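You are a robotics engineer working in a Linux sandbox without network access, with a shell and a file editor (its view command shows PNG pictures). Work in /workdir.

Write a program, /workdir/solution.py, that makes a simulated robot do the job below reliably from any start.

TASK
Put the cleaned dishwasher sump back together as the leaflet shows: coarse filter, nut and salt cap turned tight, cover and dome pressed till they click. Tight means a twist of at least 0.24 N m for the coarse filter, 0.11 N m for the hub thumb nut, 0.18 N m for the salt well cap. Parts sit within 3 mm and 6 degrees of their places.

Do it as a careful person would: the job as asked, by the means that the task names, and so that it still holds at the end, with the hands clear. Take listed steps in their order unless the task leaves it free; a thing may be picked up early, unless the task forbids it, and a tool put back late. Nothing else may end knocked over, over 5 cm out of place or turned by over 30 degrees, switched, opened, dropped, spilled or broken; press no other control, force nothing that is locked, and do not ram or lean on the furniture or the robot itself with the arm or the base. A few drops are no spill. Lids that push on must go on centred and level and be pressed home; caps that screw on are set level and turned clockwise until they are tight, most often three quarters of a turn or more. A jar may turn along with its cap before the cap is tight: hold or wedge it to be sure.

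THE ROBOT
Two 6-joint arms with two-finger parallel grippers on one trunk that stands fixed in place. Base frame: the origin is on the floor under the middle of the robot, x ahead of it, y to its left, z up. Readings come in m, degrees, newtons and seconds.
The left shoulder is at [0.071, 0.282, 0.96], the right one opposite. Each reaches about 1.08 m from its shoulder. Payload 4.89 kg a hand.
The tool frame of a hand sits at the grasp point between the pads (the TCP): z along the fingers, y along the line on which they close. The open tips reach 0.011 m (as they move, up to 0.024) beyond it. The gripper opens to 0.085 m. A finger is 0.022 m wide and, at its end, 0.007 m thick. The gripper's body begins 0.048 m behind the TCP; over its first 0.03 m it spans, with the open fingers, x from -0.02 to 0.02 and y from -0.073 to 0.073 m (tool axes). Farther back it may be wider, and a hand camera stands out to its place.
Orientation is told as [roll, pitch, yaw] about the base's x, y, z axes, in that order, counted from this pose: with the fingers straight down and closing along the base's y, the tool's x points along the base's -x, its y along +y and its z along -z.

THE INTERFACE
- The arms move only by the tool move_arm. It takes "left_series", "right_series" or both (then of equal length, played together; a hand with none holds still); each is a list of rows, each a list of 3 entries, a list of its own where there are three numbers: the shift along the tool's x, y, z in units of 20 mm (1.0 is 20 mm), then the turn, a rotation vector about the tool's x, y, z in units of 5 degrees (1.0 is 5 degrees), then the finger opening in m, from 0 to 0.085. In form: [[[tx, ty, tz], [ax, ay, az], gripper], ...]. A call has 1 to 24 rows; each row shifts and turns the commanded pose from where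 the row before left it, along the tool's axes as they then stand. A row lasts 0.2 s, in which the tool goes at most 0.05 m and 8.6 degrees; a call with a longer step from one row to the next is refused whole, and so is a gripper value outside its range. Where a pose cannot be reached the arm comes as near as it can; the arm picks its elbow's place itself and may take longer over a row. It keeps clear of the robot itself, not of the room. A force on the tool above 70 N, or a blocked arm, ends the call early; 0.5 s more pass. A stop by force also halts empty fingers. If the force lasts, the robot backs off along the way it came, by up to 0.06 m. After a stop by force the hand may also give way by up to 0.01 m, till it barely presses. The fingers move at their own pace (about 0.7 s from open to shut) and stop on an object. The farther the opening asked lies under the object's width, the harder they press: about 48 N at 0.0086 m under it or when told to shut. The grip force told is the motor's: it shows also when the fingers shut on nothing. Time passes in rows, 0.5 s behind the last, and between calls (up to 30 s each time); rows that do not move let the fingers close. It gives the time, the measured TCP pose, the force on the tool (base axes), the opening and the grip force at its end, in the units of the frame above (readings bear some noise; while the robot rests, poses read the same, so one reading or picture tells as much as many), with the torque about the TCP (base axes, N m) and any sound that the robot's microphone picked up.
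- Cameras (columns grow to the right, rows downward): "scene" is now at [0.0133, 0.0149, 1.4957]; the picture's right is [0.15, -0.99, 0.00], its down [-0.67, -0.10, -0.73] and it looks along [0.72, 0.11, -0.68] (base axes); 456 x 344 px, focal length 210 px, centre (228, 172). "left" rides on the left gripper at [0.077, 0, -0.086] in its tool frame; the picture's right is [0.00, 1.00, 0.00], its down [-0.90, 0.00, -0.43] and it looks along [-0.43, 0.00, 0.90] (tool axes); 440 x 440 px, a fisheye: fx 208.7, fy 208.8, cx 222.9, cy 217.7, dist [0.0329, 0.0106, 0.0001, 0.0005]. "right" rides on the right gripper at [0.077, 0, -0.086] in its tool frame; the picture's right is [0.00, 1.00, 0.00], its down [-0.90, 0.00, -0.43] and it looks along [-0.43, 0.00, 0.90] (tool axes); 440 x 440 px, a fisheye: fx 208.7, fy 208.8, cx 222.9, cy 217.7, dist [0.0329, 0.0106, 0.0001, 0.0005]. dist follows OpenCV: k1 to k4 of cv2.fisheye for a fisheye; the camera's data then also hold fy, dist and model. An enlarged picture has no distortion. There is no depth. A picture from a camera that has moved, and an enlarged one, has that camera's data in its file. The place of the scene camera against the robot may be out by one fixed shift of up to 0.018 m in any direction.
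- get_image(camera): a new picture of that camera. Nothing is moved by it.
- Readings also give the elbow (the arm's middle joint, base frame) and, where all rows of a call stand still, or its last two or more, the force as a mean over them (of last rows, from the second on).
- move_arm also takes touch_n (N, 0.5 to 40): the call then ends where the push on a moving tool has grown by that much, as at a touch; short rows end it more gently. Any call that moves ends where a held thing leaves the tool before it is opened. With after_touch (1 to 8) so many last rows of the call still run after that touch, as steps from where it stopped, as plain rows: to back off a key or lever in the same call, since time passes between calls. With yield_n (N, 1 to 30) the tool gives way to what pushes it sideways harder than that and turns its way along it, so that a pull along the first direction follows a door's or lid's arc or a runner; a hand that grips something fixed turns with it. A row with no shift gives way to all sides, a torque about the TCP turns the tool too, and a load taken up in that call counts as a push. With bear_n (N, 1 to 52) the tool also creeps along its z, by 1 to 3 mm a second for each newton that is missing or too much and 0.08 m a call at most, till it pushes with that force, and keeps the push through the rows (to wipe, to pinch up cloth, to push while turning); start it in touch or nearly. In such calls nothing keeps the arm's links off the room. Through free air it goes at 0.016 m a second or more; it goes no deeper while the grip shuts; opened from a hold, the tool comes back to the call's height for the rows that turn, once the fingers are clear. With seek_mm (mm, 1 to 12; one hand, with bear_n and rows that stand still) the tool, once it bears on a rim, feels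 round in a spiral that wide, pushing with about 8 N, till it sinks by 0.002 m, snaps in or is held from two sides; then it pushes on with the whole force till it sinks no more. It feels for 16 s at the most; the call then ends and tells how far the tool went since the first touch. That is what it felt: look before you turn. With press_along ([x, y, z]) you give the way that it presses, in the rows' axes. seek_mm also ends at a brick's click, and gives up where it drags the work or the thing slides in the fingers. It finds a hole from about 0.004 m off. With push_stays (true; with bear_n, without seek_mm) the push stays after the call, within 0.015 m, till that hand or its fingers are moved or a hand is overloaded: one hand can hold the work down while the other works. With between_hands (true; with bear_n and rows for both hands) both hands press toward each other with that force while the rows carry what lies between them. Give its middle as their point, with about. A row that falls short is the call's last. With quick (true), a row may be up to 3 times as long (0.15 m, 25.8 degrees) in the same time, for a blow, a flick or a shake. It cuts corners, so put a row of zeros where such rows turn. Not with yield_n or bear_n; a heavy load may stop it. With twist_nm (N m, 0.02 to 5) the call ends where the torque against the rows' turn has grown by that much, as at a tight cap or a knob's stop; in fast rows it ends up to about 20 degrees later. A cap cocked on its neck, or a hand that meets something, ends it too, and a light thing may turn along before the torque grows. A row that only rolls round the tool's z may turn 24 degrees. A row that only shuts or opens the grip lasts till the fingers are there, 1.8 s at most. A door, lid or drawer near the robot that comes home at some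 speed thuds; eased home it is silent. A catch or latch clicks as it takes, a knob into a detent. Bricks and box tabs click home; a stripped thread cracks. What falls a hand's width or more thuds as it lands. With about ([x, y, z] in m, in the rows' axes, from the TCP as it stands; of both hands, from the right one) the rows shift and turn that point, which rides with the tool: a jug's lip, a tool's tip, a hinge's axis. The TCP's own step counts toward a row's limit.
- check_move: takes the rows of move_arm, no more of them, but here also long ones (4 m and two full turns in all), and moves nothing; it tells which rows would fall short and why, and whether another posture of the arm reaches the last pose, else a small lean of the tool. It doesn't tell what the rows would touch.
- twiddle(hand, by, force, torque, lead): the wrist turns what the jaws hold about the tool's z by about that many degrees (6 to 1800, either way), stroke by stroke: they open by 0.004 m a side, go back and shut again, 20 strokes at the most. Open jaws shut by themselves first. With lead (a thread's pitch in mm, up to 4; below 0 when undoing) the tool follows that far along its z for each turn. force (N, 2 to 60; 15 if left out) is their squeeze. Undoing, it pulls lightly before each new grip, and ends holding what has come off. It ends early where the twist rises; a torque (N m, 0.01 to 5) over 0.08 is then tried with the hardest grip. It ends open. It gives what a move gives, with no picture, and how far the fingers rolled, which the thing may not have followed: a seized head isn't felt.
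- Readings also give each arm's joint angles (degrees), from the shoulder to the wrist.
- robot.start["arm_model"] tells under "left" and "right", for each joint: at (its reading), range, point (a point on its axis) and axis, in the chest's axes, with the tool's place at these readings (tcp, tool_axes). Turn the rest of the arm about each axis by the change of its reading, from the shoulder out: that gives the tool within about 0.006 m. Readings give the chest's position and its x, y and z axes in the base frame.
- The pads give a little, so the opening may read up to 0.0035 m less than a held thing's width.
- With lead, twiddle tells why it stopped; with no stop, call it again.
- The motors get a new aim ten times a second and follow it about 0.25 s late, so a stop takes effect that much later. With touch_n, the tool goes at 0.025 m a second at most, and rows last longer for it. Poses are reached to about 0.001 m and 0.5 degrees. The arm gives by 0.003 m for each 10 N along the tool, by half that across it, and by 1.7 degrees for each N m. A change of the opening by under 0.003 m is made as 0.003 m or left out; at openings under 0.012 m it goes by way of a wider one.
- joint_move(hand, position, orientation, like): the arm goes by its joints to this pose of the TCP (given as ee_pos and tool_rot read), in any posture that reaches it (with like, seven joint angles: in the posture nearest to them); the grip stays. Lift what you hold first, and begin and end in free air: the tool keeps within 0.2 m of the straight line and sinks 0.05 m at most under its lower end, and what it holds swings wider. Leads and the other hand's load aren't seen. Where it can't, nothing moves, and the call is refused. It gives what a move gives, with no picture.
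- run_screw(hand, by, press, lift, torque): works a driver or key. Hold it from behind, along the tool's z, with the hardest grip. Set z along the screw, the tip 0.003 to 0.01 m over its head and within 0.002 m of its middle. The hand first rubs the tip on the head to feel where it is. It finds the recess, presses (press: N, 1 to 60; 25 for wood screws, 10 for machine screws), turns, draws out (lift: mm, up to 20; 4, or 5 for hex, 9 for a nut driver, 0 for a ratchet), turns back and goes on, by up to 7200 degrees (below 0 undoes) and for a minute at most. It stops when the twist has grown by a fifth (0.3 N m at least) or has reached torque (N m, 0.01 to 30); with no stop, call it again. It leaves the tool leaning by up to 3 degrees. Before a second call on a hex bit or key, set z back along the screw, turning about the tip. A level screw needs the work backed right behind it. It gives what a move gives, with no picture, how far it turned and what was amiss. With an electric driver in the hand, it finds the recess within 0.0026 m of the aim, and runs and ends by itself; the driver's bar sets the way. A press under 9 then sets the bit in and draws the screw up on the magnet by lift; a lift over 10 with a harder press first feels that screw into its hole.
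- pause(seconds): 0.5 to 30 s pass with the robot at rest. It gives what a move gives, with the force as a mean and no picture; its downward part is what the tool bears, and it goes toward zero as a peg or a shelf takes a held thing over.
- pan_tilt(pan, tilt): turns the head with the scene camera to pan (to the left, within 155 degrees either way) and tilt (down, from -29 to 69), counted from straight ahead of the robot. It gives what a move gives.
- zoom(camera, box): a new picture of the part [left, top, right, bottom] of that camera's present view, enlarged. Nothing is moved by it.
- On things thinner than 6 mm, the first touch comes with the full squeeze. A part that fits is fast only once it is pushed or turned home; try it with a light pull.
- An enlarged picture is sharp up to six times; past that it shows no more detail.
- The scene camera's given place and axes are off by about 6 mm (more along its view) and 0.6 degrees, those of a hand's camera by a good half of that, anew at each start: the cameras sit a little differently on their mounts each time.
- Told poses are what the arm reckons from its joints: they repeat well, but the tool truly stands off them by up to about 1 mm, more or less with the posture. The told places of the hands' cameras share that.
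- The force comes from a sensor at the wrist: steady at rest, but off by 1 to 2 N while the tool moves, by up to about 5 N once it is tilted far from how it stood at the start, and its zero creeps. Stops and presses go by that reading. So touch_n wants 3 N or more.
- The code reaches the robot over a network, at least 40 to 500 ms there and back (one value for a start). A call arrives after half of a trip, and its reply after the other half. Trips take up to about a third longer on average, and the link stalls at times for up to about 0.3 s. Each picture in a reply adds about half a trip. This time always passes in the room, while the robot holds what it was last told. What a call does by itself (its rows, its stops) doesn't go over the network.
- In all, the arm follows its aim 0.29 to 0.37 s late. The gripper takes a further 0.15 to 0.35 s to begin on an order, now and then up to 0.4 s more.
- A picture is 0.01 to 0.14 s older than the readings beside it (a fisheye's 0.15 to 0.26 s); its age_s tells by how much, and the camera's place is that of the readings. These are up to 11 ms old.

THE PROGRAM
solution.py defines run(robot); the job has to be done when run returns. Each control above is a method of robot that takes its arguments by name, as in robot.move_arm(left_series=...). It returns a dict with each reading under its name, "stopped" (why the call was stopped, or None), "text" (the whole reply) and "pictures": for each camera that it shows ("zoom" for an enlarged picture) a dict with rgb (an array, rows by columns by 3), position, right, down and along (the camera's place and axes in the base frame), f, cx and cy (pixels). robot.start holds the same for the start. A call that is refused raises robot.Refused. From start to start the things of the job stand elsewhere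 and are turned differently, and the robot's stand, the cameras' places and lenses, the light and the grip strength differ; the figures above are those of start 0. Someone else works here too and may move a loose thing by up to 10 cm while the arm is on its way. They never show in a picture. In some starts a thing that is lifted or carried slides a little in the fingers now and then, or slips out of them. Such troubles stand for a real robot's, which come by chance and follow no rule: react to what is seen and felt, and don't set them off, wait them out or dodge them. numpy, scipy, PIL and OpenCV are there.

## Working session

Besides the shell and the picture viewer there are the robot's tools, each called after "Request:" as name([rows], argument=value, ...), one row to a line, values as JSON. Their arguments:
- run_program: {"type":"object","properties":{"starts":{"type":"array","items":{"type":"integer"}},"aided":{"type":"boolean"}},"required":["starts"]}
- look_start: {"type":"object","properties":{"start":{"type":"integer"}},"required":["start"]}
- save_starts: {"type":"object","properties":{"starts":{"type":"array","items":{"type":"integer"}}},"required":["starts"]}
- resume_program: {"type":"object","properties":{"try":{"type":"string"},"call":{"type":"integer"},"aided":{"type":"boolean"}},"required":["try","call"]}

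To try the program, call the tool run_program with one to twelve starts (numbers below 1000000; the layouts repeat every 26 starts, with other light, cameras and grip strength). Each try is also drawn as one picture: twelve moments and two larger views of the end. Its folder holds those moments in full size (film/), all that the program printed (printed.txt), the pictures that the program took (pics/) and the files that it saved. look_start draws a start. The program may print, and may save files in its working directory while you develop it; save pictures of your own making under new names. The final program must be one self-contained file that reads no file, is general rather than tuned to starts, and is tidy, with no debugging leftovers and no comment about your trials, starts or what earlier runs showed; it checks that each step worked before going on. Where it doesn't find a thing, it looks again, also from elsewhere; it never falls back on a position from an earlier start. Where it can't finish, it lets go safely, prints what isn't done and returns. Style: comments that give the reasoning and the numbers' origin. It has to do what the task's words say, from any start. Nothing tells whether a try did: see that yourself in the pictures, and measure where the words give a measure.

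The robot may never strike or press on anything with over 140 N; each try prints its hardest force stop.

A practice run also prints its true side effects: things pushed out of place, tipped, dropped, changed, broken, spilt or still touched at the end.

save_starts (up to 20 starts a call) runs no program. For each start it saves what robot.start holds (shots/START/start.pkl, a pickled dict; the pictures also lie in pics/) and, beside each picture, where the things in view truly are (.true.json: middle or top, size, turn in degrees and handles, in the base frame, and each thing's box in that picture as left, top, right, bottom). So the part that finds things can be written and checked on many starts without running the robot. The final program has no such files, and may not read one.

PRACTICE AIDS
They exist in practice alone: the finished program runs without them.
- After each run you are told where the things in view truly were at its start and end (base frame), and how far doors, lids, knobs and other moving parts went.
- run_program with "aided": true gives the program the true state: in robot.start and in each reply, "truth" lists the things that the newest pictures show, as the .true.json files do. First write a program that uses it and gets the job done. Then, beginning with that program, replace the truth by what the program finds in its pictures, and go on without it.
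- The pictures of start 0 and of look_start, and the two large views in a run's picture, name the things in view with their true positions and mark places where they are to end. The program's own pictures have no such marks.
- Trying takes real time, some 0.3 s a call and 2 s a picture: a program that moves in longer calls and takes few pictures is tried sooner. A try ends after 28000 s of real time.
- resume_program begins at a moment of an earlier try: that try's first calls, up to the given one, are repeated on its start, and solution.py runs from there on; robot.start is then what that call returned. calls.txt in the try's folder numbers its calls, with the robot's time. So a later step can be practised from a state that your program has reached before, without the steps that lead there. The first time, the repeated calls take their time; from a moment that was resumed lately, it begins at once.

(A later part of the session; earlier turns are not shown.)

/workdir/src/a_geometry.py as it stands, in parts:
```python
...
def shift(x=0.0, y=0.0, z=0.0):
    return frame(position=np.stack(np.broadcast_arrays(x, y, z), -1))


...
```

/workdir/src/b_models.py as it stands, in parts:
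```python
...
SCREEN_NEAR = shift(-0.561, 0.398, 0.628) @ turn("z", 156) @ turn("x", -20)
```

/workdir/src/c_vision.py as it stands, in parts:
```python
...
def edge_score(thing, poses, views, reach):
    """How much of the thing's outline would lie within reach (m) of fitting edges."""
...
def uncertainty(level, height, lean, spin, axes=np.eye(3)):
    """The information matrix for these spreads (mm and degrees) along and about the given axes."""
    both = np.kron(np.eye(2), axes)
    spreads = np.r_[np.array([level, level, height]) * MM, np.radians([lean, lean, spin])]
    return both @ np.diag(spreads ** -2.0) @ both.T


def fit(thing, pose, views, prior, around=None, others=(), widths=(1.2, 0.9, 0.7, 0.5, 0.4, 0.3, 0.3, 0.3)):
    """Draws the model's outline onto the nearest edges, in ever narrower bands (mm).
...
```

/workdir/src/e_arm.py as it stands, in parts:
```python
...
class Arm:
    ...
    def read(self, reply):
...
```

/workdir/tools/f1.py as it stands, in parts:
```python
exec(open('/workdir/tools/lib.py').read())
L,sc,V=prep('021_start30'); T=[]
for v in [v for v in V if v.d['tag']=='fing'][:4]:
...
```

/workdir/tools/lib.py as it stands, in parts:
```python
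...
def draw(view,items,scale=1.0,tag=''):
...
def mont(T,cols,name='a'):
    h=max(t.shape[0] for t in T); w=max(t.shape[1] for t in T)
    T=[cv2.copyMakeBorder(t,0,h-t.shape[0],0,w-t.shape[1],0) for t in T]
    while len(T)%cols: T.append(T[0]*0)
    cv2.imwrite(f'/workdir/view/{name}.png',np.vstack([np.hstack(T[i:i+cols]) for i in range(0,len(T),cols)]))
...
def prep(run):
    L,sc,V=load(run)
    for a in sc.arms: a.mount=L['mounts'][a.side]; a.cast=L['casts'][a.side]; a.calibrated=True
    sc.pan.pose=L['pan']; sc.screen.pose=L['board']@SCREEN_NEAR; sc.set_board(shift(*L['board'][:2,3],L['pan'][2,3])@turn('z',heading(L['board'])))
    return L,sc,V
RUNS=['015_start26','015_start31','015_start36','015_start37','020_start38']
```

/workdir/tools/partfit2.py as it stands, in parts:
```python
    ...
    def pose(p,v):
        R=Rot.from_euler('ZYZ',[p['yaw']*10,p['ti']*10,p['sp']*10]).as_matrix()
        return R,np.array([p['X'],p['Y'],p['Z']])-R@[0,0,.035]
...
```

View /workdir/view/a.png

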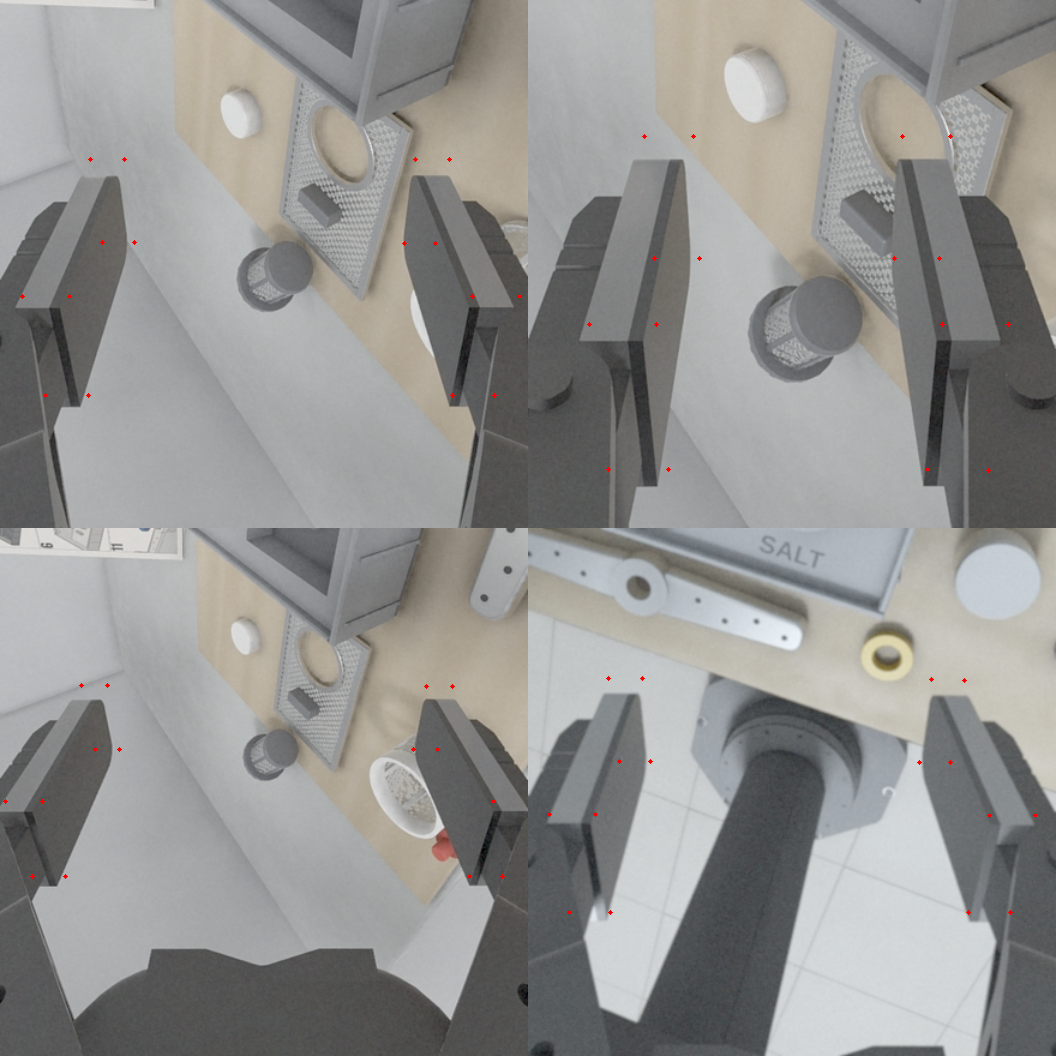

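```bash
cd /workdir; cat > tools/c10.py <<'EOF'
exec(open('/workdir/tools/lib.py').read())
T=[]
for run,b in(('021_start27',(.82,.03)),('021_start30',(.82,.13)),('020_start38',(.82,.03))):
    L,sc,V=prep(run); pose=shift(*b,0.749)@SCREEN_NEAR; vs=[v for v in V if v.d['tag']=='screen']
    print([(round(edge_score(sc.screen,pose[None],[v],0.004)[0],2),round(fit(sc.screen,pose,[v],uncertainty(10,3,.2,.3),widths=(4,3,2,2,1.5,1.5,1,1)).quality,2)) for v in vs])
    T+=[draw(v,[(sc.screen,pose)],0.7,run) for v in vs]
mont(T,3)
EOF
python tools/c10.py
```

```text
[(np.float64(0.1), np.float64(0.23)), (np.float64(0.19), np.float64(0.24)), (np.float64(0.0), np.float64(-0.01))]
[(np.float64(0.14), np.float64(0.2)), (np.float64(0.15), np.float64(0.2)), (np.float64(0.39), np.float64(0.29))]
[(np.float64(0.4), np.float64(0.46)), (np.float64(0.51), np.float64(0.51)), (np.float64(0.23), np.float64(0.08))]
```

View /workdir/view/a.png

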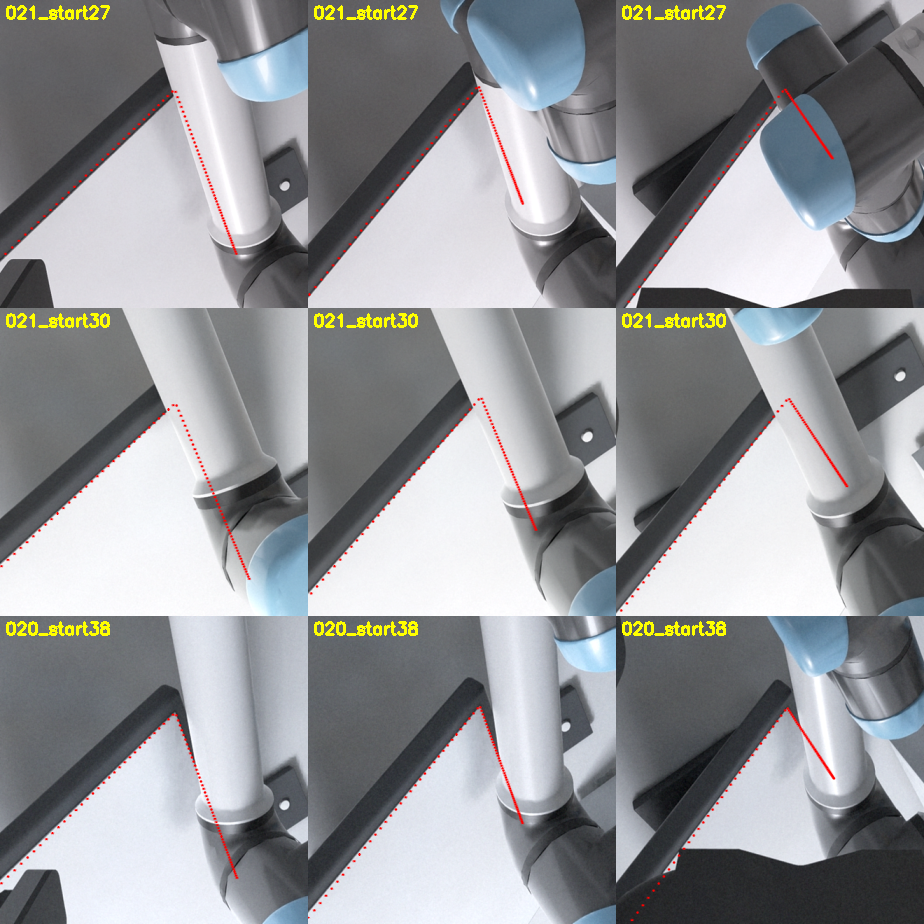

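```bash
cd /workdir && ls && wc -l src/*.py dev/*.py tools/*.py && cat mk && cat src/a_geometry.py
```

```text
__pycache__
dev
mk
pics
runs
shots
solution.py
src
start0
tools
view
   246 src/a_geometry.py
   146 src/b_models.py
   302 src/c_vision.py
   101 src/d_body.py
   301 src/e_arm.py
   342 src/f_scene.py
    55 dev/base.py
    20 dev/e1.py
    16 dev/e2.py
    12 dev/e3.py
    28 dev/e4.py
    46 dev/e5.py
    31 dev/e6.py
    20 dev/e7.py
    37 dev/eh.py
   104 dev/kin.py
    43 dev/log.py
    10 dev/t_cal.py
    13 dev/t_fing.py
    27 dev/t_room.py
    11 dev/t_scr.py
    18 dev/t_survey.py
    13 tools/c1.py
     7 tools/c10.py
     5 tools/c2.py
     8 tools/c3.py
     6 tools/c4.py
    10 tools/c5.py
    21 tools/c6.py
    10 tools/c7.py
    13 tools/c8.py
    11 tools/c9.py
    15 tools/col.py
     7 tools/d1.py
    20 tools/d2.py
    19 tools/d3.py
    12 tools/d4.py
    14 tools/d5.py
    20 tools/d6.py
    10 tools/f1.py
    16 tools/grip.py
    37 tools/lib.py
   121 tools/meas.py
    14 tools/mont.py
    29 tools/panfit.py
    14 tools/panfit2.py
    15 tools/panfit3.py
    42 tools/partfit.py
    43 tools/partfit2.py
    10 tools/partfit3.py
    13 tools/t1.py
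    14 tools/truth.py
     8 tools/v.py
  2526 total
#!/bin/bash
cd /workdir; cat src/[a-z]_*.py dev/log.py dev/$1.py > solution.py; python -m py_compile solution.py
"""Puts the dishwasher sump back together in the leaflet's order.

Every thing has a small model (tubes and boxes, measured from enlarged
pictures). The models are found in the hand cameras' pictures by their edges
and colours, and they also serve to keep hands and arms off the room. For each
part the program looks, plans a grasp that works both where the part lies and
at its seat (setting it down in between if there is none), looks at the part in
the fingers and at the pan, feels the part home, and looks at the result.

Poses are 4 x 4 matrices in the base frame, in metres; most helpers also take
whole arrays of them. Models are written in millimetres, angles in degrees.
"""
import itertools
import math
from contextlib import suppress
from dataclasses import dataclass

import cv2
import numpy as np
from scipy.spatial.transform import Rotation

MM = 1e-3
UP = np.array([0.0, 0.0, 1.0])
RANDOM = np.random.default_rng(0)


class Trouble(Exception):
    """A step did not work out; whoever catches this looks again or gives up."""


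# ------------------------------------------------------------------ geometry

def frame(rotation=np.eye(3), position=np.zeros(3)):
    rotation, position = np.asarray(rotation), np.asarray(position)
    pose = np.zeros(np.broadcast_shapes(rotation.shape[:-2], position.shape[:-1]) + (4, 4))
    pose[..., :3, :3], pose[..., :3, 3], pose[..., 3, 3] = rotation, position, 1
    return pose


def shift(x=0.0, y=0.0, z=0.0):
    return frame(position=np.stack(np.broadcast_arrays(x, y, z), -1))


def turn(axis, degrees):
    """A turn about the x, y or z axis."""
    angle = np.radians(degrees)
    i, j = {"x": (1, 2), "y": (2, 0), "z": (0, 1)}[axis]
    pose = np.tile(np.eye(4), np.shape(angle) + (1, 1))
    pose[..., i, i] = pose[..., j, j] = np.cos(angle)
    pose[..., j, i], pose[..., i, j] = np.sin(angle), -np.sin(angle)
    return pose


def inverse(pose):
    back = np.swapaxes(pose[..., :3, :3], -1, -2)
    return frame(back, -(back @ pose[..., :3, 3:])[..., 0])


def apply(pose, points):
    return points @ np.swapaxes(pose[..., :3, :3], -1, -2) + pose[..., None, :3, 3]


def nudged(pose, step):
    """The pose shifted by step[:3] and turned about its origin by step[3:] (radians, base axes)."""
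    step = np.asarray(step, float)
    turned = Rotation.from_rotvec(step[..., 3:].reshape(-1, 3)).as_matrix().reshape(step.shape[:-1] + (3, 3))
    return frame(turned @ pose[..., :3, :3], pose[..., :3, 3] + step[..., :3])


def offset(start, end):
    """The step that nudges start onto end."""
    return np.r_[end[:3, 3] - start[:3, 3], Rotation.from_matrix(end[:3, :3] @ start[:3, :3].T).as_rotvec()]


def raised(pose, height):
    return shift(z=height) @ pose


def unit(vector):
    return vector / (np.linalg.norm(vector, axis=-1, keepdims=True) + 1e-12)


def angle_between(a, b):
    return np.degrees(np.arccos(np.clip(np.sum(unit(a) * unit(b), -1), -1, 1)))


def tilt(pose):
    return angle_between(pose[..., :3, 2], UP)


def heading(pose):
    return math.degrees(math.atan2(pose[1, 0] - pose[0, 1], pose[0, 0] + pose[1, 1]))


def wrap(degrees):
    return (degrees + 180) % 360 - 180


def combine(*pose_sets):
    """Every product of one pose from each set, as one flat array."""
    poses = np.eye(4)[None]
    for others in pose_sets:
        poses = (poses[:, None] @ np.reshape(others, (1, -1, 4, 4))).reshape(-1, 4, 4)
    return poses


def grid(half_x, half_y, step):
    """Level shifts that cover a rectangle round the origin."""
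    x, y = (np.arange(-round(half / step), round(half / step) + 1) * step for half in (half_x, half_y))
    return shift(*np.meshgrid(x, y)).reshape(-1, 4, 4)


# -------------------------------------------------------------------- shapes

class Shape:
    """Upright tubes and boxes, added or cut away in turn, with the edges that pictures show of them.

    An edge's weight says how surely it shows. Top edges always do; upright
    faces mirror the board at a grazing view, so their edges count for less.
    """

    def __init__(self, spacing=2.5):
        self.spacing = spacing      # mm between edge points
        self.solids = []            # (is cut away, is a box, numbers in metres)
        self.walls = []             # round walls, whose outline depends on the view
        self.edges = np.zeros((0, 4, 3))  # point, tangent and the normals of the two faces
        self.weights = np.zeros(0)
        self.low, self.high = np.full(3, np.inf), np.full(3, -np.inf)

    def _edge(self, weight, points, *directions):
        if weight:
            self.edges = np.r_[self.edges, np.stack(np.broadcast_arrays(points * MM, *directions), 1)]
            self.weights = np.r_[self.weights, np.full(len(points), weight)]

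    def _solid(self, cut, is_box, numbers, low, high):
        self.solids.append((cut, is_box, np.array(numbers, float) * MM))
        if not cut:
            self.low = np.minimum(self.low, np.array(low) * MM)
            self.high = np.maximum(self.high, np.array(high) * MM)

    def circle(self, radius, z, weight, at=(0, 0), outward=1, upward=1):
        angles = np.linspace(0, 2 * np.pi, max(12, round(2 * np.pi * radius / self.spacing)), endpoint=False)
        out = np.stack([np.cos(angles), np.sin(angles), 0 * angles], 1)
        self._edge(weight, out * radius + [*at, z], np.cross(UP, out), outward * out, upward * UP)
        return self

    def line(self, start, end, weight, normal, other=UP):
        along = np.subtract(end, start)
        count = max(2, round(np.linalg.norm(along) / self.spacing))
        self._edge(weight, start + np.outer((np.arange(count) + 0.5) / count, along), unit(along), normal, other)
        return self

    def tube(self, radius, z0, z1, bore=0, at=(0, 0), top=1.0, side=0.5, foot=0.5, bevel=0):
        self._solid(False, False, [*at, bore, radius, z0, z1],
                    [at[0] - radius, at[1] - radius, z0], [at[0] + radius, at[1] + radius, z1])
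        if side:
            self.walls.append((np.array([*at, radius, z0, z1 - 1.5 * bevel]) * MM, side))
        self.circle(radius - bevel, z1, top, at).circle(radius, z0, foot, at, upward=-1)
        if bevel:
            self.circle(radius, z1 - 1.5 * bevel, top, at)
        if bore:
            self.circle(bore, z1, top, at, outward=-1).circle(bore, z0, foot, at, outward=-1, upward=-1)
        return self

    def hole(self, radius, z0, z1, at=(0, 0), top=1.0, foot=0.5):
        self._solid(True, False, [*at, 0, radius, z0, z1 + 1], None, None)
        return self.circle(radius, z1, top, at, outward=-1).circle(radius, z0, foot, at, outward=-1, upward=-1)

    def box(self, x0, x1, y0, y1, z0, z1, top=0.0, side=0.0, foot=0.0, cut=False):
        self._solid(cut, True, [x0, y0, z0, x1, y1, z1 + 50 * cut], [x0, y0, z0], [x1, y1, z1])
        corners = [(x0, y0), (x1, y0), (x1, y1), (x0, y1)]
        normals = np.array([[0, -1, 0], [1, 0, 0], [0, 1, 0], [-1, 0, 0]]) * (-1 if cut else 1)
        for i in range(4):
            a, b = corners[i], corners[(i + 1) % 4]
            self.line((*a, z1), (*b, z1), top, normals[i])
            self.line((*a, z0), (*b, z0), foot, normals[i], -UP)
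            self.line((*a, z0), (*a, z1), side, normals[i], normals[i - 1])
        return self

    @property
    def middle(self):
        return (self.low + self.high) / 2

    @property
    def radius(self):
        return np.linalg.norm(self.high - self.low) / 2

    def distance(self, points):
        """Signed distance from the surface, in the shape's own frame."""
        result = np.full(points.shape[:-1], np.inf)
        for cut, is_box, n in self.solids:
            if is_box:
                a, b, c = (np.maximum(n[i] - points[..., i], points[..., i] - n[i + 3]) for i in range(3))
            else:
                r = np.hypot(points[..., 0] - n[0], points[..., 1] - n[1])
                a, b = r - n[3], n[2] - r if n[2] else r - n[3] - 1
                c = np.maximum(n[4] - points[..., 2], points[..., 2] - n[5])
            outside = np.sqrt(np.maximum(a, 0) ** 2 + np.maximum(b, 0) ** 2 + np.maximum(c, 0) ** 2)
            d = outside + np.minimum(np.maximum(np.maximum(a, b), c), 0)
            result = np.maximum(result, -d) if cut else np.minimum(result, d)
        return result

    def outline(self, eyes, every=1):
        """Edge points, tangents and weights as seen from each eye; what faces away weighs nothing."""
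        edges = self.edges[::every]
        facing = (eyes @ edges[:, 2].T > np.sum(edges[:, 0] * edges[:, 2], 1)) \
            | (eyes @ edges[:, 3].T > np.sum(edges[:, 0] * edges[:, 3], 1))
        points = [np.broadcast_to(edges[:, 0], (len(eyes), len(edges), 3))]
        tangents, weights = [edges[:, 1]], [facing * self.weights[::every]]
        for (x, y, radius, z0, z1), weight in self.walls:
            count = max(1, round((z1 - z0) / MM / self.spacing / every))
            dx, dy = eyes[:, :1] - x, eyes[:, 1:2] - y
            away = np.hypot(dx, dy)
            for sign in (1, -1):
                angle = np.arctan2(dy, dx) + sign * np.arccos(np.minimum(radius / (away + 1e-9), 1))
                z = z0 + (z1 - z0) * (np.arange(count) + 0.5) / count
                points.append(np.stack(np.broadcast_arrays(x + radius * np.cos(angle),
                                                           y + radius * np.sin(angle), z), -1))
                tangents.append(np.tile(UP, (count, 1)))
                # Seen nearly from above, a wall shrinks to nothing in the picture.
                weights.append(np.tile(weight * np.clip((away - radius) / np.linalg.norm(eyes, axis=1)[:, None],
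                                                        0, 1), count))
        return np.concatenate(points, 1), np.concatenate(tangents), np.concatenate(weights, 1)


class Thing:
    """A shape with its pose (None while unknown) and the points at which its colour shows."""

    def __init__(self, name, shape, pose=None, colour=None, core=None):
        self.name, self.shape, self.pose, self.colour, self.core = name, shape, pose, colour, core

    def centre(self, pose=None):
        return apply(self.pose if pose is None else pose, self.shape.middle[None])[..., 0, :]

    def distance(self, points, reach):
        """Distance of points in the base frame; those clearly beyond reach just get infinity."""
        own = apply(inverse(self.pose), points)
        near = np.max(np.maximum(self.shape.low - own, own - self.shape.high), -1) < reach
        result = np.full(near.shape, np.inf)
        if near.any():
            result[near] = self.shape.distance(own[near])
        return result


def ring_of_points(radius, z, count=8):
    return apply(turn("z", np.arange(count) * 360 / count), np.array([[radius, 0, z]]) * MM)[:, 0]
```

```bash
cd /workdir && cat src/b_models.py
```

```text
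# -------------------------------------------------------------------- models
# All sizes come from fitting these shapes to enlarged pictures taken from
# several sides; they are good to about 0.2 mm. A model's origin is under its
# middle, on the face that it stands on.

DECK = 60.0
PUMP, FILTER, SALT = (-85.2, -47.1), (-18.1, -47.1), (95.1, -50.2)
HUB, FLOAT, FEED = (-0.1, 45.0), (100.1, 60.1), (-126.3, 86.1)


def make_pan():
    shape = Shape(spacing=4)
    shape.box(-148.7, 148.7, -108.6, 108.6, 0, 65.5, top=0.7)
    shape.box(-146.2, 146.2, -106.1, 106.1, DECK, 65.5, top=0.7, foot=0.3, cut=True)
    shape.box(-125.1, 24.9, -92.2, -2.0, 35.5, DECK, top=1.0, foot=0.3, cut=True)
    shape.tube(15.6, 35.5, 39.8, at=PUMP, side=0, foot=0).hole(13.4, 24, 39.8, at=PUMP)
    shape.hole(26.5, 8, 35.5, at=FILTER)
    shape.tube(23.2, DECK, 80.1, bore=19.1, at=SALT, side=0, foot=0)
    shape.tube(13.8, DECK, 90.1, at=HUB, foot=0).tube(7.9, 90.1, 127.3, at=HUB, bevel=1.4)
    shape.tube(18.4, DECK, 63.9, bore=16.5, at=FLOAT, side=0, foot=0).tube(3.9, DECK, 83.1, at=FLOAT, foot=0)
    shape.tube(14.0, DECK, 78, at=FEED, side=0, foot=0).hole(11.0, DECK - 3, 78, at=FEED, foot=0)
    shape.box(-100, 100, 108, 134, 0, 45)   # somewhere here the drain stub stands out
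    return Thing("sump pan", shape, colour="grey", core=apply(grid(0.12, 0.08, 0.08), np.array([[0, 0, 0.05]]))[:, 0])


def make_board():
    shape = Shape(spacing=15).box(-205, 205, -400, 400, -9, 0, top=1.0)
    core = np.array([[x, y, 0] for x in (-185, 0, 185) for y in (-380, -250, 250, 380)]) * MM
    return Thing("board", shape, colour="wood", core=core)


@dataclass
class Grip:
    """Where a part may be held: two opposite faces, or a round wall, between heights z0 and z1 (mm)."""
    width: float
    z0: float
    z1: float
    at: tuple = (0, 0)
    spins: tuple = (0,)     # directions of the fingers that differ despite the part's symmetry


class Part(Thing):
    """A loose part, with its seat in the pan's frame and the way it is fastened there."""

    def __init__(self, name, colour, shape, core, grips, seat, entry, symmetry=24, lying=90,
                 reversible=False, drop=0, click=False, twist=0, thread=0):
        super().__init__(name, shape, colour=colour, core=core)
        self.grips = grips
        self.seat = shift(*np.array(seat) * MM)
        self.entry = entry * MM         # how far above its seat it first meets something
        self.spins = turn("z", np.arange(symmetry) * 360 / symmetry)
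        self.round = symmetry > 2
        self.lying = lying              # its tilt when it lies on its side
        self.reversible = reversible    # the same either way up
        self.drop = drop * MM           # it is let go this far above its seat, where no finger fits lower
        self.click, self.twist = click, twist
        self.thread = thread * MM       # how far it sinks while it is screwed on
        self.seated = False


def make_parts():
    """The parts in the order of the leaflet's steps."""
    def lid(radius, height):
        shape = Shape().tube(radius, 0, height, top=0.6, bevel=1)
        return shape.circle(radius - 2.5, 0, 1.0, outward=0, upward=-1)   # its hollow shows from below only

    sieve = Shape(spacing=4).box(-79, 79, -49, 49, 6, 10, top=1.0).box(-73, 73, -43, 43, 0, 6)
    sieve.hole(27.2, -1, 10, at=(32, 0), foot=0).box(-25.2, -14.6, -15.4, 15.4, 10, 24.2, top=0.7, side=0.5)

    fine = Shape().tube(24.9, 0, 5, bore=22.3, top=0).tube(24.5, 5, 54.3, bore=23, top=0, side=0.3, foot=0)
    fine.tube(25.5, 54.3, 66.3, bore=23)

    # The grip fin may stand at any angle, so it is a plain drum without edges.
    coarse = Shape().tube(20.1, 0, 5.9, side=1, foot=1).tube(19.4, 5.9, 49.7, top=0, foot=0, side=1)
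    coarse.tube(26, 49.7, 57.7, side=1, foot=1).tube(19, 57.7, 69.7, top=0, side=0, foot=0)

    spray = Shape(spacing=3).tube(20, 0, 15, bore=9, side=0, foot=0.2)
    for end in (1, -1):
        for x0, x1, half in ((15, 55, 14), (55, 113, 12.5)):
            spray.box(*sorted((end * x0, end * x1)), -half, half, 0, 11)
        for side in (1, -1):
            spray.line((end * 24, side * 13.9, 10.9), (end * 100, side * 10.4, 10.9), 0.6, (0, side, 0))
        spray.line((end * 112.6, -5, 10.9), (end * 112.6, 5, 10.9), 0.6, (end, 0, 0))

    def along_x(xs, y, z):
        return np.array([[x, side * y, z] for x in xs for side in (1, -1)]) * MM

    return [
        Part("check valve", "red", Shape(spacing=2).tube(11.5, 0, 3, top=0.7).tube(5.6, 3, 20.7, foot=0),
             np.r_[ring_of_points(8, 2), ring_of_points(2, 17, 4)], [Grip(11.4, 8, 20.7)],
             (*PUMP, 24), entry=16, lying=108, drop=5),
        Part("pump cover", "white", lid(19.6, 15.5), np.r_[ring_of_points(15, 14), ring_of_points(4, 14, 4)],
             [Grip(39.2, 3, 14.5)], (*PUMP, 35.5), entry=10, click=True),
        Part("sump sieve", "steel", sieve, along_x((-70, -45, -5, 70), 40, 9),
             [Grip(10.6, 11, 24, (-20, 0), (90, 270)), Grip(30.8, 11, 24, (-20, 0), (0, 180))],
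             (FILTER[0] - 32, FILTER[1], DECK - 6), entry=6, symmetry=1, lying=None),
        Part("fine filter", "white", fine, ring_of_points(24.2, 65, 12), [Grip(51, 52, 66)],
             (*FILTER, 8), entry=56),
        Part("coarse filter", "dark", coarse, np.r_[ring_of_points(21, 54), ring_of_points(12, 3, 4)],
             [Grip(52.4, 49.7, 57.7)], (*FILTER, 24.5), entry=50, lying=83, twist=0.24, thread=6),
        Part("feed pipe", "grey", Shape().tube(8.9, 0, 19, top=0).tube(12, 19, 70.2, side=1).hole(6.1, 20, 70.2, foot=0),
             np.r_[ring_of_points(9, 69), ring_of_points(4, 50, 4)], [Grip(24, 52, 70)],
             (*FEED, DECK), entry=18),
        # The seal is soft, so it is taken by its wall; the inner finger stays above the neck.
        Part("salt seal", "dark", Shape().tube(28.9, 0, 8, bore=25.1), ring_of_points(27, 6, 12),
             [Grip(6.4, 0, 8, (0, 25.8), (0, 180))], (*SALT, DECK), entry=20, reversible=True, drop=19),
        Part("float", "orange", Shape().tube(15, 0, 15.7, bore=5.9), ring_of_points(11, 14), [Grip(30, 4, 15.7)],
             (*FLOAT, DECK), entry=23, reversible=True),
        Part("salt well cap", "green", lid(29, 19), ring_of_points(20, 17), [Grip(57.6, 3, 18)],
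             (*SALT, 68), entry=12, twist=0.18, thread=6.5),
        Part("float dome", "white", lid(22.3, 29.3), np.r_[ring_of_points(18, 27), ring_of_points(4, 27, 4)],
             [Grip(44.6, 13, 27.5)], (*FLOAT, DECK), entry=23, click=True),
        Part("bearing ring", "yellow", Shape(spacing=2).tube(16, 0, 8.1, bore=9.6), ring_of_points(13, 7),
             [Grip(32, 0, 8.1)], (*HUB, 90.1), entry=37, reversible=True),
        Part("spray arm", "steel", spray, along_x((-95, -60, -15, 15, 60, 95), 5, 10),
             [Grip(40, 2, 15, spins=(0, 12, 24, 156, 168))], (*HUB, 98.2), entry=29, symmetry=2, lying=None),
        Part("hub thumb nut", "blue", lid(16, 18), ring_of_points(10, 16), [Grip(31.5, 3, 17)],
             (*HUB, 114), entry=13, twist=0.11, thread=6),
    ]


TABLE_TOP = 0.74    # first guess for the search; the pan's fit then gives the board's true height
BOARD_TOP = TABLE_TOP + 9 * MM


def make_room(board):
    """The furniture round the board, measured against the middle of the board's top."""
    def block(name, *limits):
        return Thing(name, Shape().box(*limits), board)

    return [block("table", -225, 500, -900, 650, -700, -9), block("leaflet", 245, 450, -300, 350, -9, 260),
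            block("wall", -2000, 1000, 870, 1000, -800, 2000)]


def make_screen():
    """The wall screen over the left elbow. Its origin is the lower front corner of its white face."""
    shape = Shape(spacing=8).box(-17, 917, -33, -3, -19, 620)
    for end in ((400, 0, 0), (0, 0, 400)):
        shape.line((0, 0, 0), end, 1.0, (0, 1, 0))
    return Thing("screen", shape, colour="white", core=np.array([[x, 0, z] for x in (30, 150) for z in (100, 250)]) * MM)


# Where to look for it, seen from the board: it leans 20 degrees toward the robot.
SCREEN_NEAR = shift(-0.561, 0.398, 0.628) @ turn("z", 156) @ turn("x", -20)
```

```bash
cd /workdir && cat src/c_vision.py
```

```text
# -------------------------------------------------------------------- vision

# Colours as (log R/G, log B/G), with the camera's cast taken out.
HUES = {"red": (0.85, -0.05), "orange": (0.55, -0.45), "yellow": (0.18, -0.8),
        "green": (-0.5, -0.2), "blue": (-0.35, 0.4)}
WOOD = np.array([0.11, -0.19])
DIRECTIONS = 8      # edge directions that the search tells apart


class View:
    """An enlarged picture of a hand camera: a plain pinhole picture without distortion."""

    def __init__(self, picture, arm):
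        self.arm, self.tool, self.gap = arm, arm.pose, arm.gap
        self.told = frame(np.stack([picture[k] for k in ("right", "down", "along")], 1), picture["position"])
        self.focal = np.array([picture["f"], picture.get("fy", picture["f"])])
        self.middle = np.array([picture["cx"], picture["cy"]]) - 0.5
        self.rgb = picture["rgb"]
        self._cache = {}

    def _kept(self, key, make):
        if key not in self._cache:
            self._cache[key] = make()
        return self._cache[key]

    @property
    def camera(self):
        return self.told @ self.arm.mount

    @property
    def image(self):
        """Logarithms make an edge as strong in the shade as in the light."""
        return self._kept("image", lambda: cv2.GaussianBlur(np.log(self.rgb.astype(np.float32) + 15), (0, 0), 0.8))

    def pixels(self, local):
        return local[..., :2] / np.maximum(local[..., 2:], 0.01) * self.focal + self.middle

    def project(self, points):
        return self.pixels(apply(inverse(self.camera), points))

    def scale(self, point):
        """Pixels per metre at that point."""
        return self.focal[0] / max(apply(inverse(self.camera), point[None])[0, 2], 0.05)

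    def lookup(self, uv):
        """Rows and columns of the pixels, and whether they lie in the picture and beside the fingers."""
        def unhidden():
            mask = np.zeros(self.rgb.shape[:2], np.uint8)
            mask[4:-4, 4:-4] = 1
            for corners in finger_boxes(self.gap):
                hull = cv2.convexHull(self.project(apply(self.tool, corners)).round().astype(np.int32))
                cv2.fillConvexPoly(mask, hull, 0)
            return mask.astype(bool)

        mask = self._kept("mask", unhidden)
        column, row = (np.clip(uv[..., i] + 0.5, 0, mask.shape[1 - i] - 1).astype(np.int32) for i in (0, 1))
        return row, column, mask[row, column]

    @property
    def grain(self):
        """The usual gradient on plain surfaces, which an edge has to stand out from."""
        def measure():
            return float(np.percentile(np.linalg.norm(np.diff(self.image[::3], axis=1), axis=2), 40)) / math.sqrt(3)
        return self._kept("grain", measure)

    def edge_map(self, reach):
        """Per pixel and direction: how clearly such an edge runs within reach (pixels).

        What answers in every direction, like mesh or print, is taken off.
        """
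        def make():
            image = cv2.GaussianBlur(self.image, (0, 0), 0.7)
            gx, gy = cv2.Sobel(image, -1, 1, 0) / 8, cv2.Sobel(image, -1, 0, 1) / 8
            xx, yy, xy = (gx * gx).mean(2), (gy * gy).mean(2), (gx * gy).mean(2)
            energy = np.hypot(xx - yy, 2 * xy)
            strength = energy / (energy + (2 * self.grain + 0.008) ** 2)
            normal = 0.5 * np.arctan2(2 * xy, xx - yy)
            disc = cv2.getStructuringElement(cv2.MORPH_ELLIPSE, (2 * radius + 1,) * 2)
            layers = [strength * np.sin(normal - i * np.pi / DIRECTIONS) ** 8 for i in range(DIRECTIONS)]
            layers = np.stack([cv2.GaussianBlur(cv2.dilate(a, disc), (0, 0), 0.5 * radius + 0.5) for a in layers], -1)
            return np.clip((layers - 0.6 * np.roll(layers, DIRECTIONS // 2, -1)) * 255, 0, 255).astype(np.uint8)

        radius = min((1, 2, 3, 5, 8, 12, 18), key=lambda r: abs(math.log(r / reach)))
        return self._kept(("edges", radius), make)

    def colour_map(self, colour):
        """Per pixel: how well it has that colour, from 0 to 1."""
        def make():
            image = cv2.GaussianBlur(self.image, (0, 0), 1.0)
            chroma = image[..., [0, 2]] - image[..., 1:2] - self.arm.cast
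            light = image.mean(2) - np.median(image[::4, ::4].mean(2))
            if colour in HUES:
                hue = np.array(HUES[colour])
                off_hue = angle_between(chroma, hue)
                match = ramp(np.linalg.norm(chroma, axis=2) / np.linalg.norm(hue), 0.35, 0.55) * ramp(off_hue, 24, 14)
            elif colour == "wood":
                match = ramp(np.linalg.norm(chroma - WOOD, axis=2), 0.16, 0.08)
            else:
                match = ramp(chroma[..., 0] - chroma[..., 1], 0.22, 0.12) * ramp(np.linalg.norm(chroma, axis=2), 0.3, 0.2)
                if colour == "dark":
                    match *= ramp(light, 0.1, -0.3)
                elif colour == "white":
                    match *= ramp(light, -0.4, -0.1)
            return (match * 255).astype(np.uint8)

        return self._kept(("colour", colour), make)

    def forget(self):
        self._cache = {}


def ramp(value, zero_at, one_at):
    return np.clip((value - zero_at) / (one_at - zero_at), 0, 1)


def share(matches, weights, directions):
    """The weight of the matches, less by as much as they favour one direction (radians) in the picture.

    A true outline matches all round; a chance one only lies along some straight edges.
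    """
    hits = (matches * weights).sum(-1)
    mean = hits / (weights.sum(-1) + 1e-9)
    return hits - np.abs(((matches - mean[..., None]) * weights * np.exp(2j * directions)).sum(-1))


def colour_score(thing, poses, views):
    """How much of the thing would show its colour. Points inside it fall on it from any side."""
    hits, seen = np.zeros(len(poses)), np.zeros(len(poses))
    for view in views:
        row, column, ok = view.lookup(view.pixels(apply(inverse(view.camera) @ poses, thing.core)))
        hits += (view.colour_map(thing.colour)[row, column] * ok).sum(1) / 255
        seen += ok.sum(1)
    return hits / np.maximum(seen, 0.3 * len(thing.core))


def edge_score(thing, poses, views, reach):
    """How much of the thing's outline would lie within reach (m) of fitting edges."""
    shape = thing.shape
    every = max(1, len(shape.edges) // 110)
    hits, seen = np.zeros(len(poses)), np.zeros(len(poses))
    whole = np.full(len(poses), 1e-6)
    for view in views:
        relative = inverse(view.camera) @ poses
        centre = thing.centre(relative)
        margin = shape.radius * view.focal[0] / np.maximum(centre[:, 2:], 0.05)
        uv = view.pixels(centre)
        inside = np.flatnonzero(np.all((uv > -margin) & (uv < np.array(view.rgb.shape[1::-1]) + margin), 1))
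        if len(inside) == 0:
            continue
        edges = view.edge_map(reach * view.focal[0] / np.median(centre[inside, 2]).clip(0.05))
        for chunk in np.array_split(inside, len(inside) // 3000 + 1):
            pose = relative[chunk]
            points, tangents, weights = shape.outline(inverse(pose)[:, :3, 3], every)
            local, along = apply(pose, points), tangents @ np.swapaxes(pose[:, :3, :3], 1, 2)
            flat = along[..., :2] * local[..., 2:] - local[..., :2] * along[..., 2:]
            direction = np.arctan2(flat[..., 1], flat[..., 0]).astype(np.float32)
            row, column, ok = view.lookup(view.pixels(local))
            layer = np.round(direction * DIRECTIONS / np.pi).astype(int) % DIRECTIONS
            hits[chunk] += share(edges[row, column, layer] / 255, weights * ok, direction)
            seen[chunk] += (weights * ok).sum(1)
            whole[chunk] = np.maximum(whole[chunk], weights.sum(1))
    return hits / np.maximum(seen, 0.5 * whole)


def overlap(thing, poses, others):
    """How deep the thing would reach into the others."""
    points = np.r_[thing.shape.edges[::len(thing.shape.edges) // 24 + 1, 0], thing.core, [thing.shape.middle]]
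    depth = np.zeros(len(poses))
    for other in others:
        near = np.linalg.norm(thing.centre(poses) - other.centre(), axis=1) < thing.shape.radius + other.shape.radius
        depth[near] = np.maximum(depth[near], -other.distance(apply(poses[near], points), 0.0).min(1))
    return depth


def search(thing, poses, views, step, keep=3, lean=1.0, lift=1.0, others=()):
    """The best few distinct poses from a grid with that step, each narrowed down by random tries.

    lean and lift say how freely tilt and height may change on the way. None reaches into the other things.
    """
    def score(candidates, reach):
        return edge_score(thing, candidates, views, reach) * (0.3 + colour_score(thing, candidates, views))

    colours = colour_score(thing, poses, views)
    poses = poses[colours >= 0.5 * colours.max()]
    poses = poses[overlap(thing, poses, others) < step + 2 * MM]
    if len(poses) == 0:
        return []
    scores, best = score(poses, 0.6 * step), []
    probes = apply(poses, thing.shape.middle + np.array([[0, 0, 0], [0, 0, 0.03], [0.03, 0, 0]]))
    probes = probes[:, :2] if getattr(thing, "round", False) else probes
    while len(best) < keep and scores.max() > 0:
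        i = scores.argmax()
        best.append(poses[i])
        scores[np.linalg.norm(probes - probes[i], axis=2).max(1) < 2.5 * step] = 0
    if not best:
        return []
    middle = shift(*thing.shape.middle)
    best = np.array(best) @ middle
    spread = np.array([1, 1, 0.6 * lift, lean, lean, 1]) / np.r_[1, 1, 1, [thing.shape.radius] * 3]
    for size in 0.5 * step * np.array([1, 0.8, 0.6, 0.45, 0.3, 0.2]):
        steps = RANDOM.normal(size=(len(best), 150, 6)) * spread * size
        steps[:, 0] = 0
        tries = nudged(best[:, None], steps)
        scores = score((tries @ inverse(middle)).reshape(-1, 4, 4), max(size, 0.4 * MM)).reshape(len(best), -1)
        best = tries[np.arange(len(best)), scores.argmax(1)]
    return list(best[np.argsort(-scores.max(1))] @ inverse(middle))


def hidden(points, eye, things):
    """Which points have some thing between them and the eye."""
    rays, result = unit(eye - points), np.zeros(len(points), bool)
    for thing in things:
        back, shape = inverse(thing.pose), thing.shape
        start, way = apply(back, points), rays @ back[:3, :3].T + 1e-9
        ends = np.stack([(shape.low - start) / way, (shape.high - start) / way])
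        first, last = np.maximum(ends.min(0).max(1), 0.6 * MM), np.minimum(ends.max(0).min(1), 0.15)
        through = np.flatnonzero((last > first) & ~result)
        if len(through):
            depth = first[through, None] + (last - first)[through, None] * np.linspace(0, 1, 40) ** 1.5
            samples = start[through, None] + way[through, None] * depth[..., None]
            result[through] = shape.distance(samples).min(1) < -0.3 * MM
    return result


def edge_peaks(view, uv, normals, reach):
    """Along each normal: where the picture's edges lie (pixels from uv) and how far they stand out."""
    steps = np.arange(-reach - 1, reach + 1.01, 0.5)
    sideways = normals[:, ::-1] * [-1, 1]
    profile = 0
    for side in (-2, 0, 2):
        spots = (uv[:, None] + steps[:, None] * normals[:, None] + side * sideways[:, None]).astype(np.float32)
        profile = profile + cv2.remap(view.image, spots[..., 0], spots[..., 1], cv2.INTER_LINEAR,
                                      borderMode=cv2.BORDER_REPLICATE) / 3
    slope = np.linalg.norm(profile[:, 2:] - profile[:, :-2], axis=2) / math.sqrt(3)
    before, here, after = slope[:, :-2], slope[:, 1:-1], slope[:, 2:]
    peak = (here >= after) & (here > before)
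    between = 0.25 * (after - before) / np.maximum(2 * here - before - after, 1e-9)
    return steps[2:-2] + between * peak, np.clip(here - 1.5 * view.grain, 0, 0.05) * peak


@dataclass
class Fit:
    pose: np.ndarray
    quality: float              # the share of the visible outline that lies on edges, less for a wrong colour
    information: np.ndarray     # what the pictures alone say of the pose: the inverse of its covariance


def uncertainty(level, height, lean, spin, axes=np.eye(3)):
    """The information matrix for these spreads (mm and degrees) along and about the given axes."""
    both = np.kron(np.eye(2), axes)
    spreads = np.r_[np.array([level, level, height]) * MM, np.radians([lean, lean, spin])]
    return both @ np.diag(spreads ** -2.0) @ both.T


def fit(thing, pose, views, prior, around=None, others=(), widths=(1.2, 0.9, 0.7, 0.5, 0.4, 0.3, 0.3, 0.3)):
    """Draws the model's outline onto the nearest edges, in ever narrower bands (mm).

    prior is the information that holds the pose near `around` (or where it starts).
    """
    around = pose if around is None else around
    shape, visible = thing.shape, {}
    for width in widths:
        information, pull, matched, total = np.zeros((6, 6)), np.zeros(6), 0.0, 1e-6
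        for view in views:
            eye = view.camera[:3, 3]
            points, tangents, weights = shape.outline(apply(inverse(pose), eye[None]))
            points, tangents, weights = apply(pose, points[0]), tangents @ pose[:3, :3].T, weights[0]
            uv = view.project(points)
            if view not in visible:
                ok = (weights > 0) & view.lookup(uv)[2]
                ok[ok] = ~hidden(points[ok], eye, [Thing("", shape, pose), *others])
                visible[view] = ok
            ok = visible[view]
            if ok.sum() < 8:
                continue
            points, uv, weights = points[ok], uv[ok], weights[ok]
            normals = unit(view.project(points + 1e-4 * tangents[ok]) - uv)[:, ::-1] * [-1, 1]
            band = max(0.7, width * MM * view.scale(thing.centre(pose)))
            places, strengths = edge_peaks(view, uv, normals, math.ceil(3 * band))
            strengths = strengths * np.exp(-0.5 * (places / band) ** 2)
            found = strengths.sum(1)
            misses = (strengths * places).sum(1) / (found + 1e-9)
            matches = found / (found + 0.008)
            trust = weights * matches
            matched += share(matches, weights, np.arctan2(normals[:, 1], normals[:, 0]))
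            total += weights.sum()
            slopes = np.stack([((view.project(points + 1e-5 * axis) - uv) * normals).sum(1) / 1e-5
                               for axis in np.eye(3)], 1)
            slopes = np.c_[slopes, np.cross(points - pose[:3, 3], slopes)]
            # Neighbouring points share their errors: about every fifth counts as a new measurement.
            information += slopes.T @ (slopes * trust[:, None]) / band ** 2 / 5
            pull += slopes.T @ (trust * misses) / band ** 2 / 5
        pose = nudged(pose, np.linalg.solve(information + prior, 1.3 * pull + prior @ offset(pose, around)))
    colour = colour_score(thing, pose[None], views)[0]
    return Fit(pose, matched / max(total, 0.2 * shape.weights.sum()) * float(ramp(colour, -0.2, 0.6)), information)


def best_fit(thing, poses, views, prior, **options):
    fits = [fit(thing, pose, views, prior, **options) for pose in poses]
    return max(fits, key=lambda f: f.quality, default=Fit(None, 0.0, None))
```

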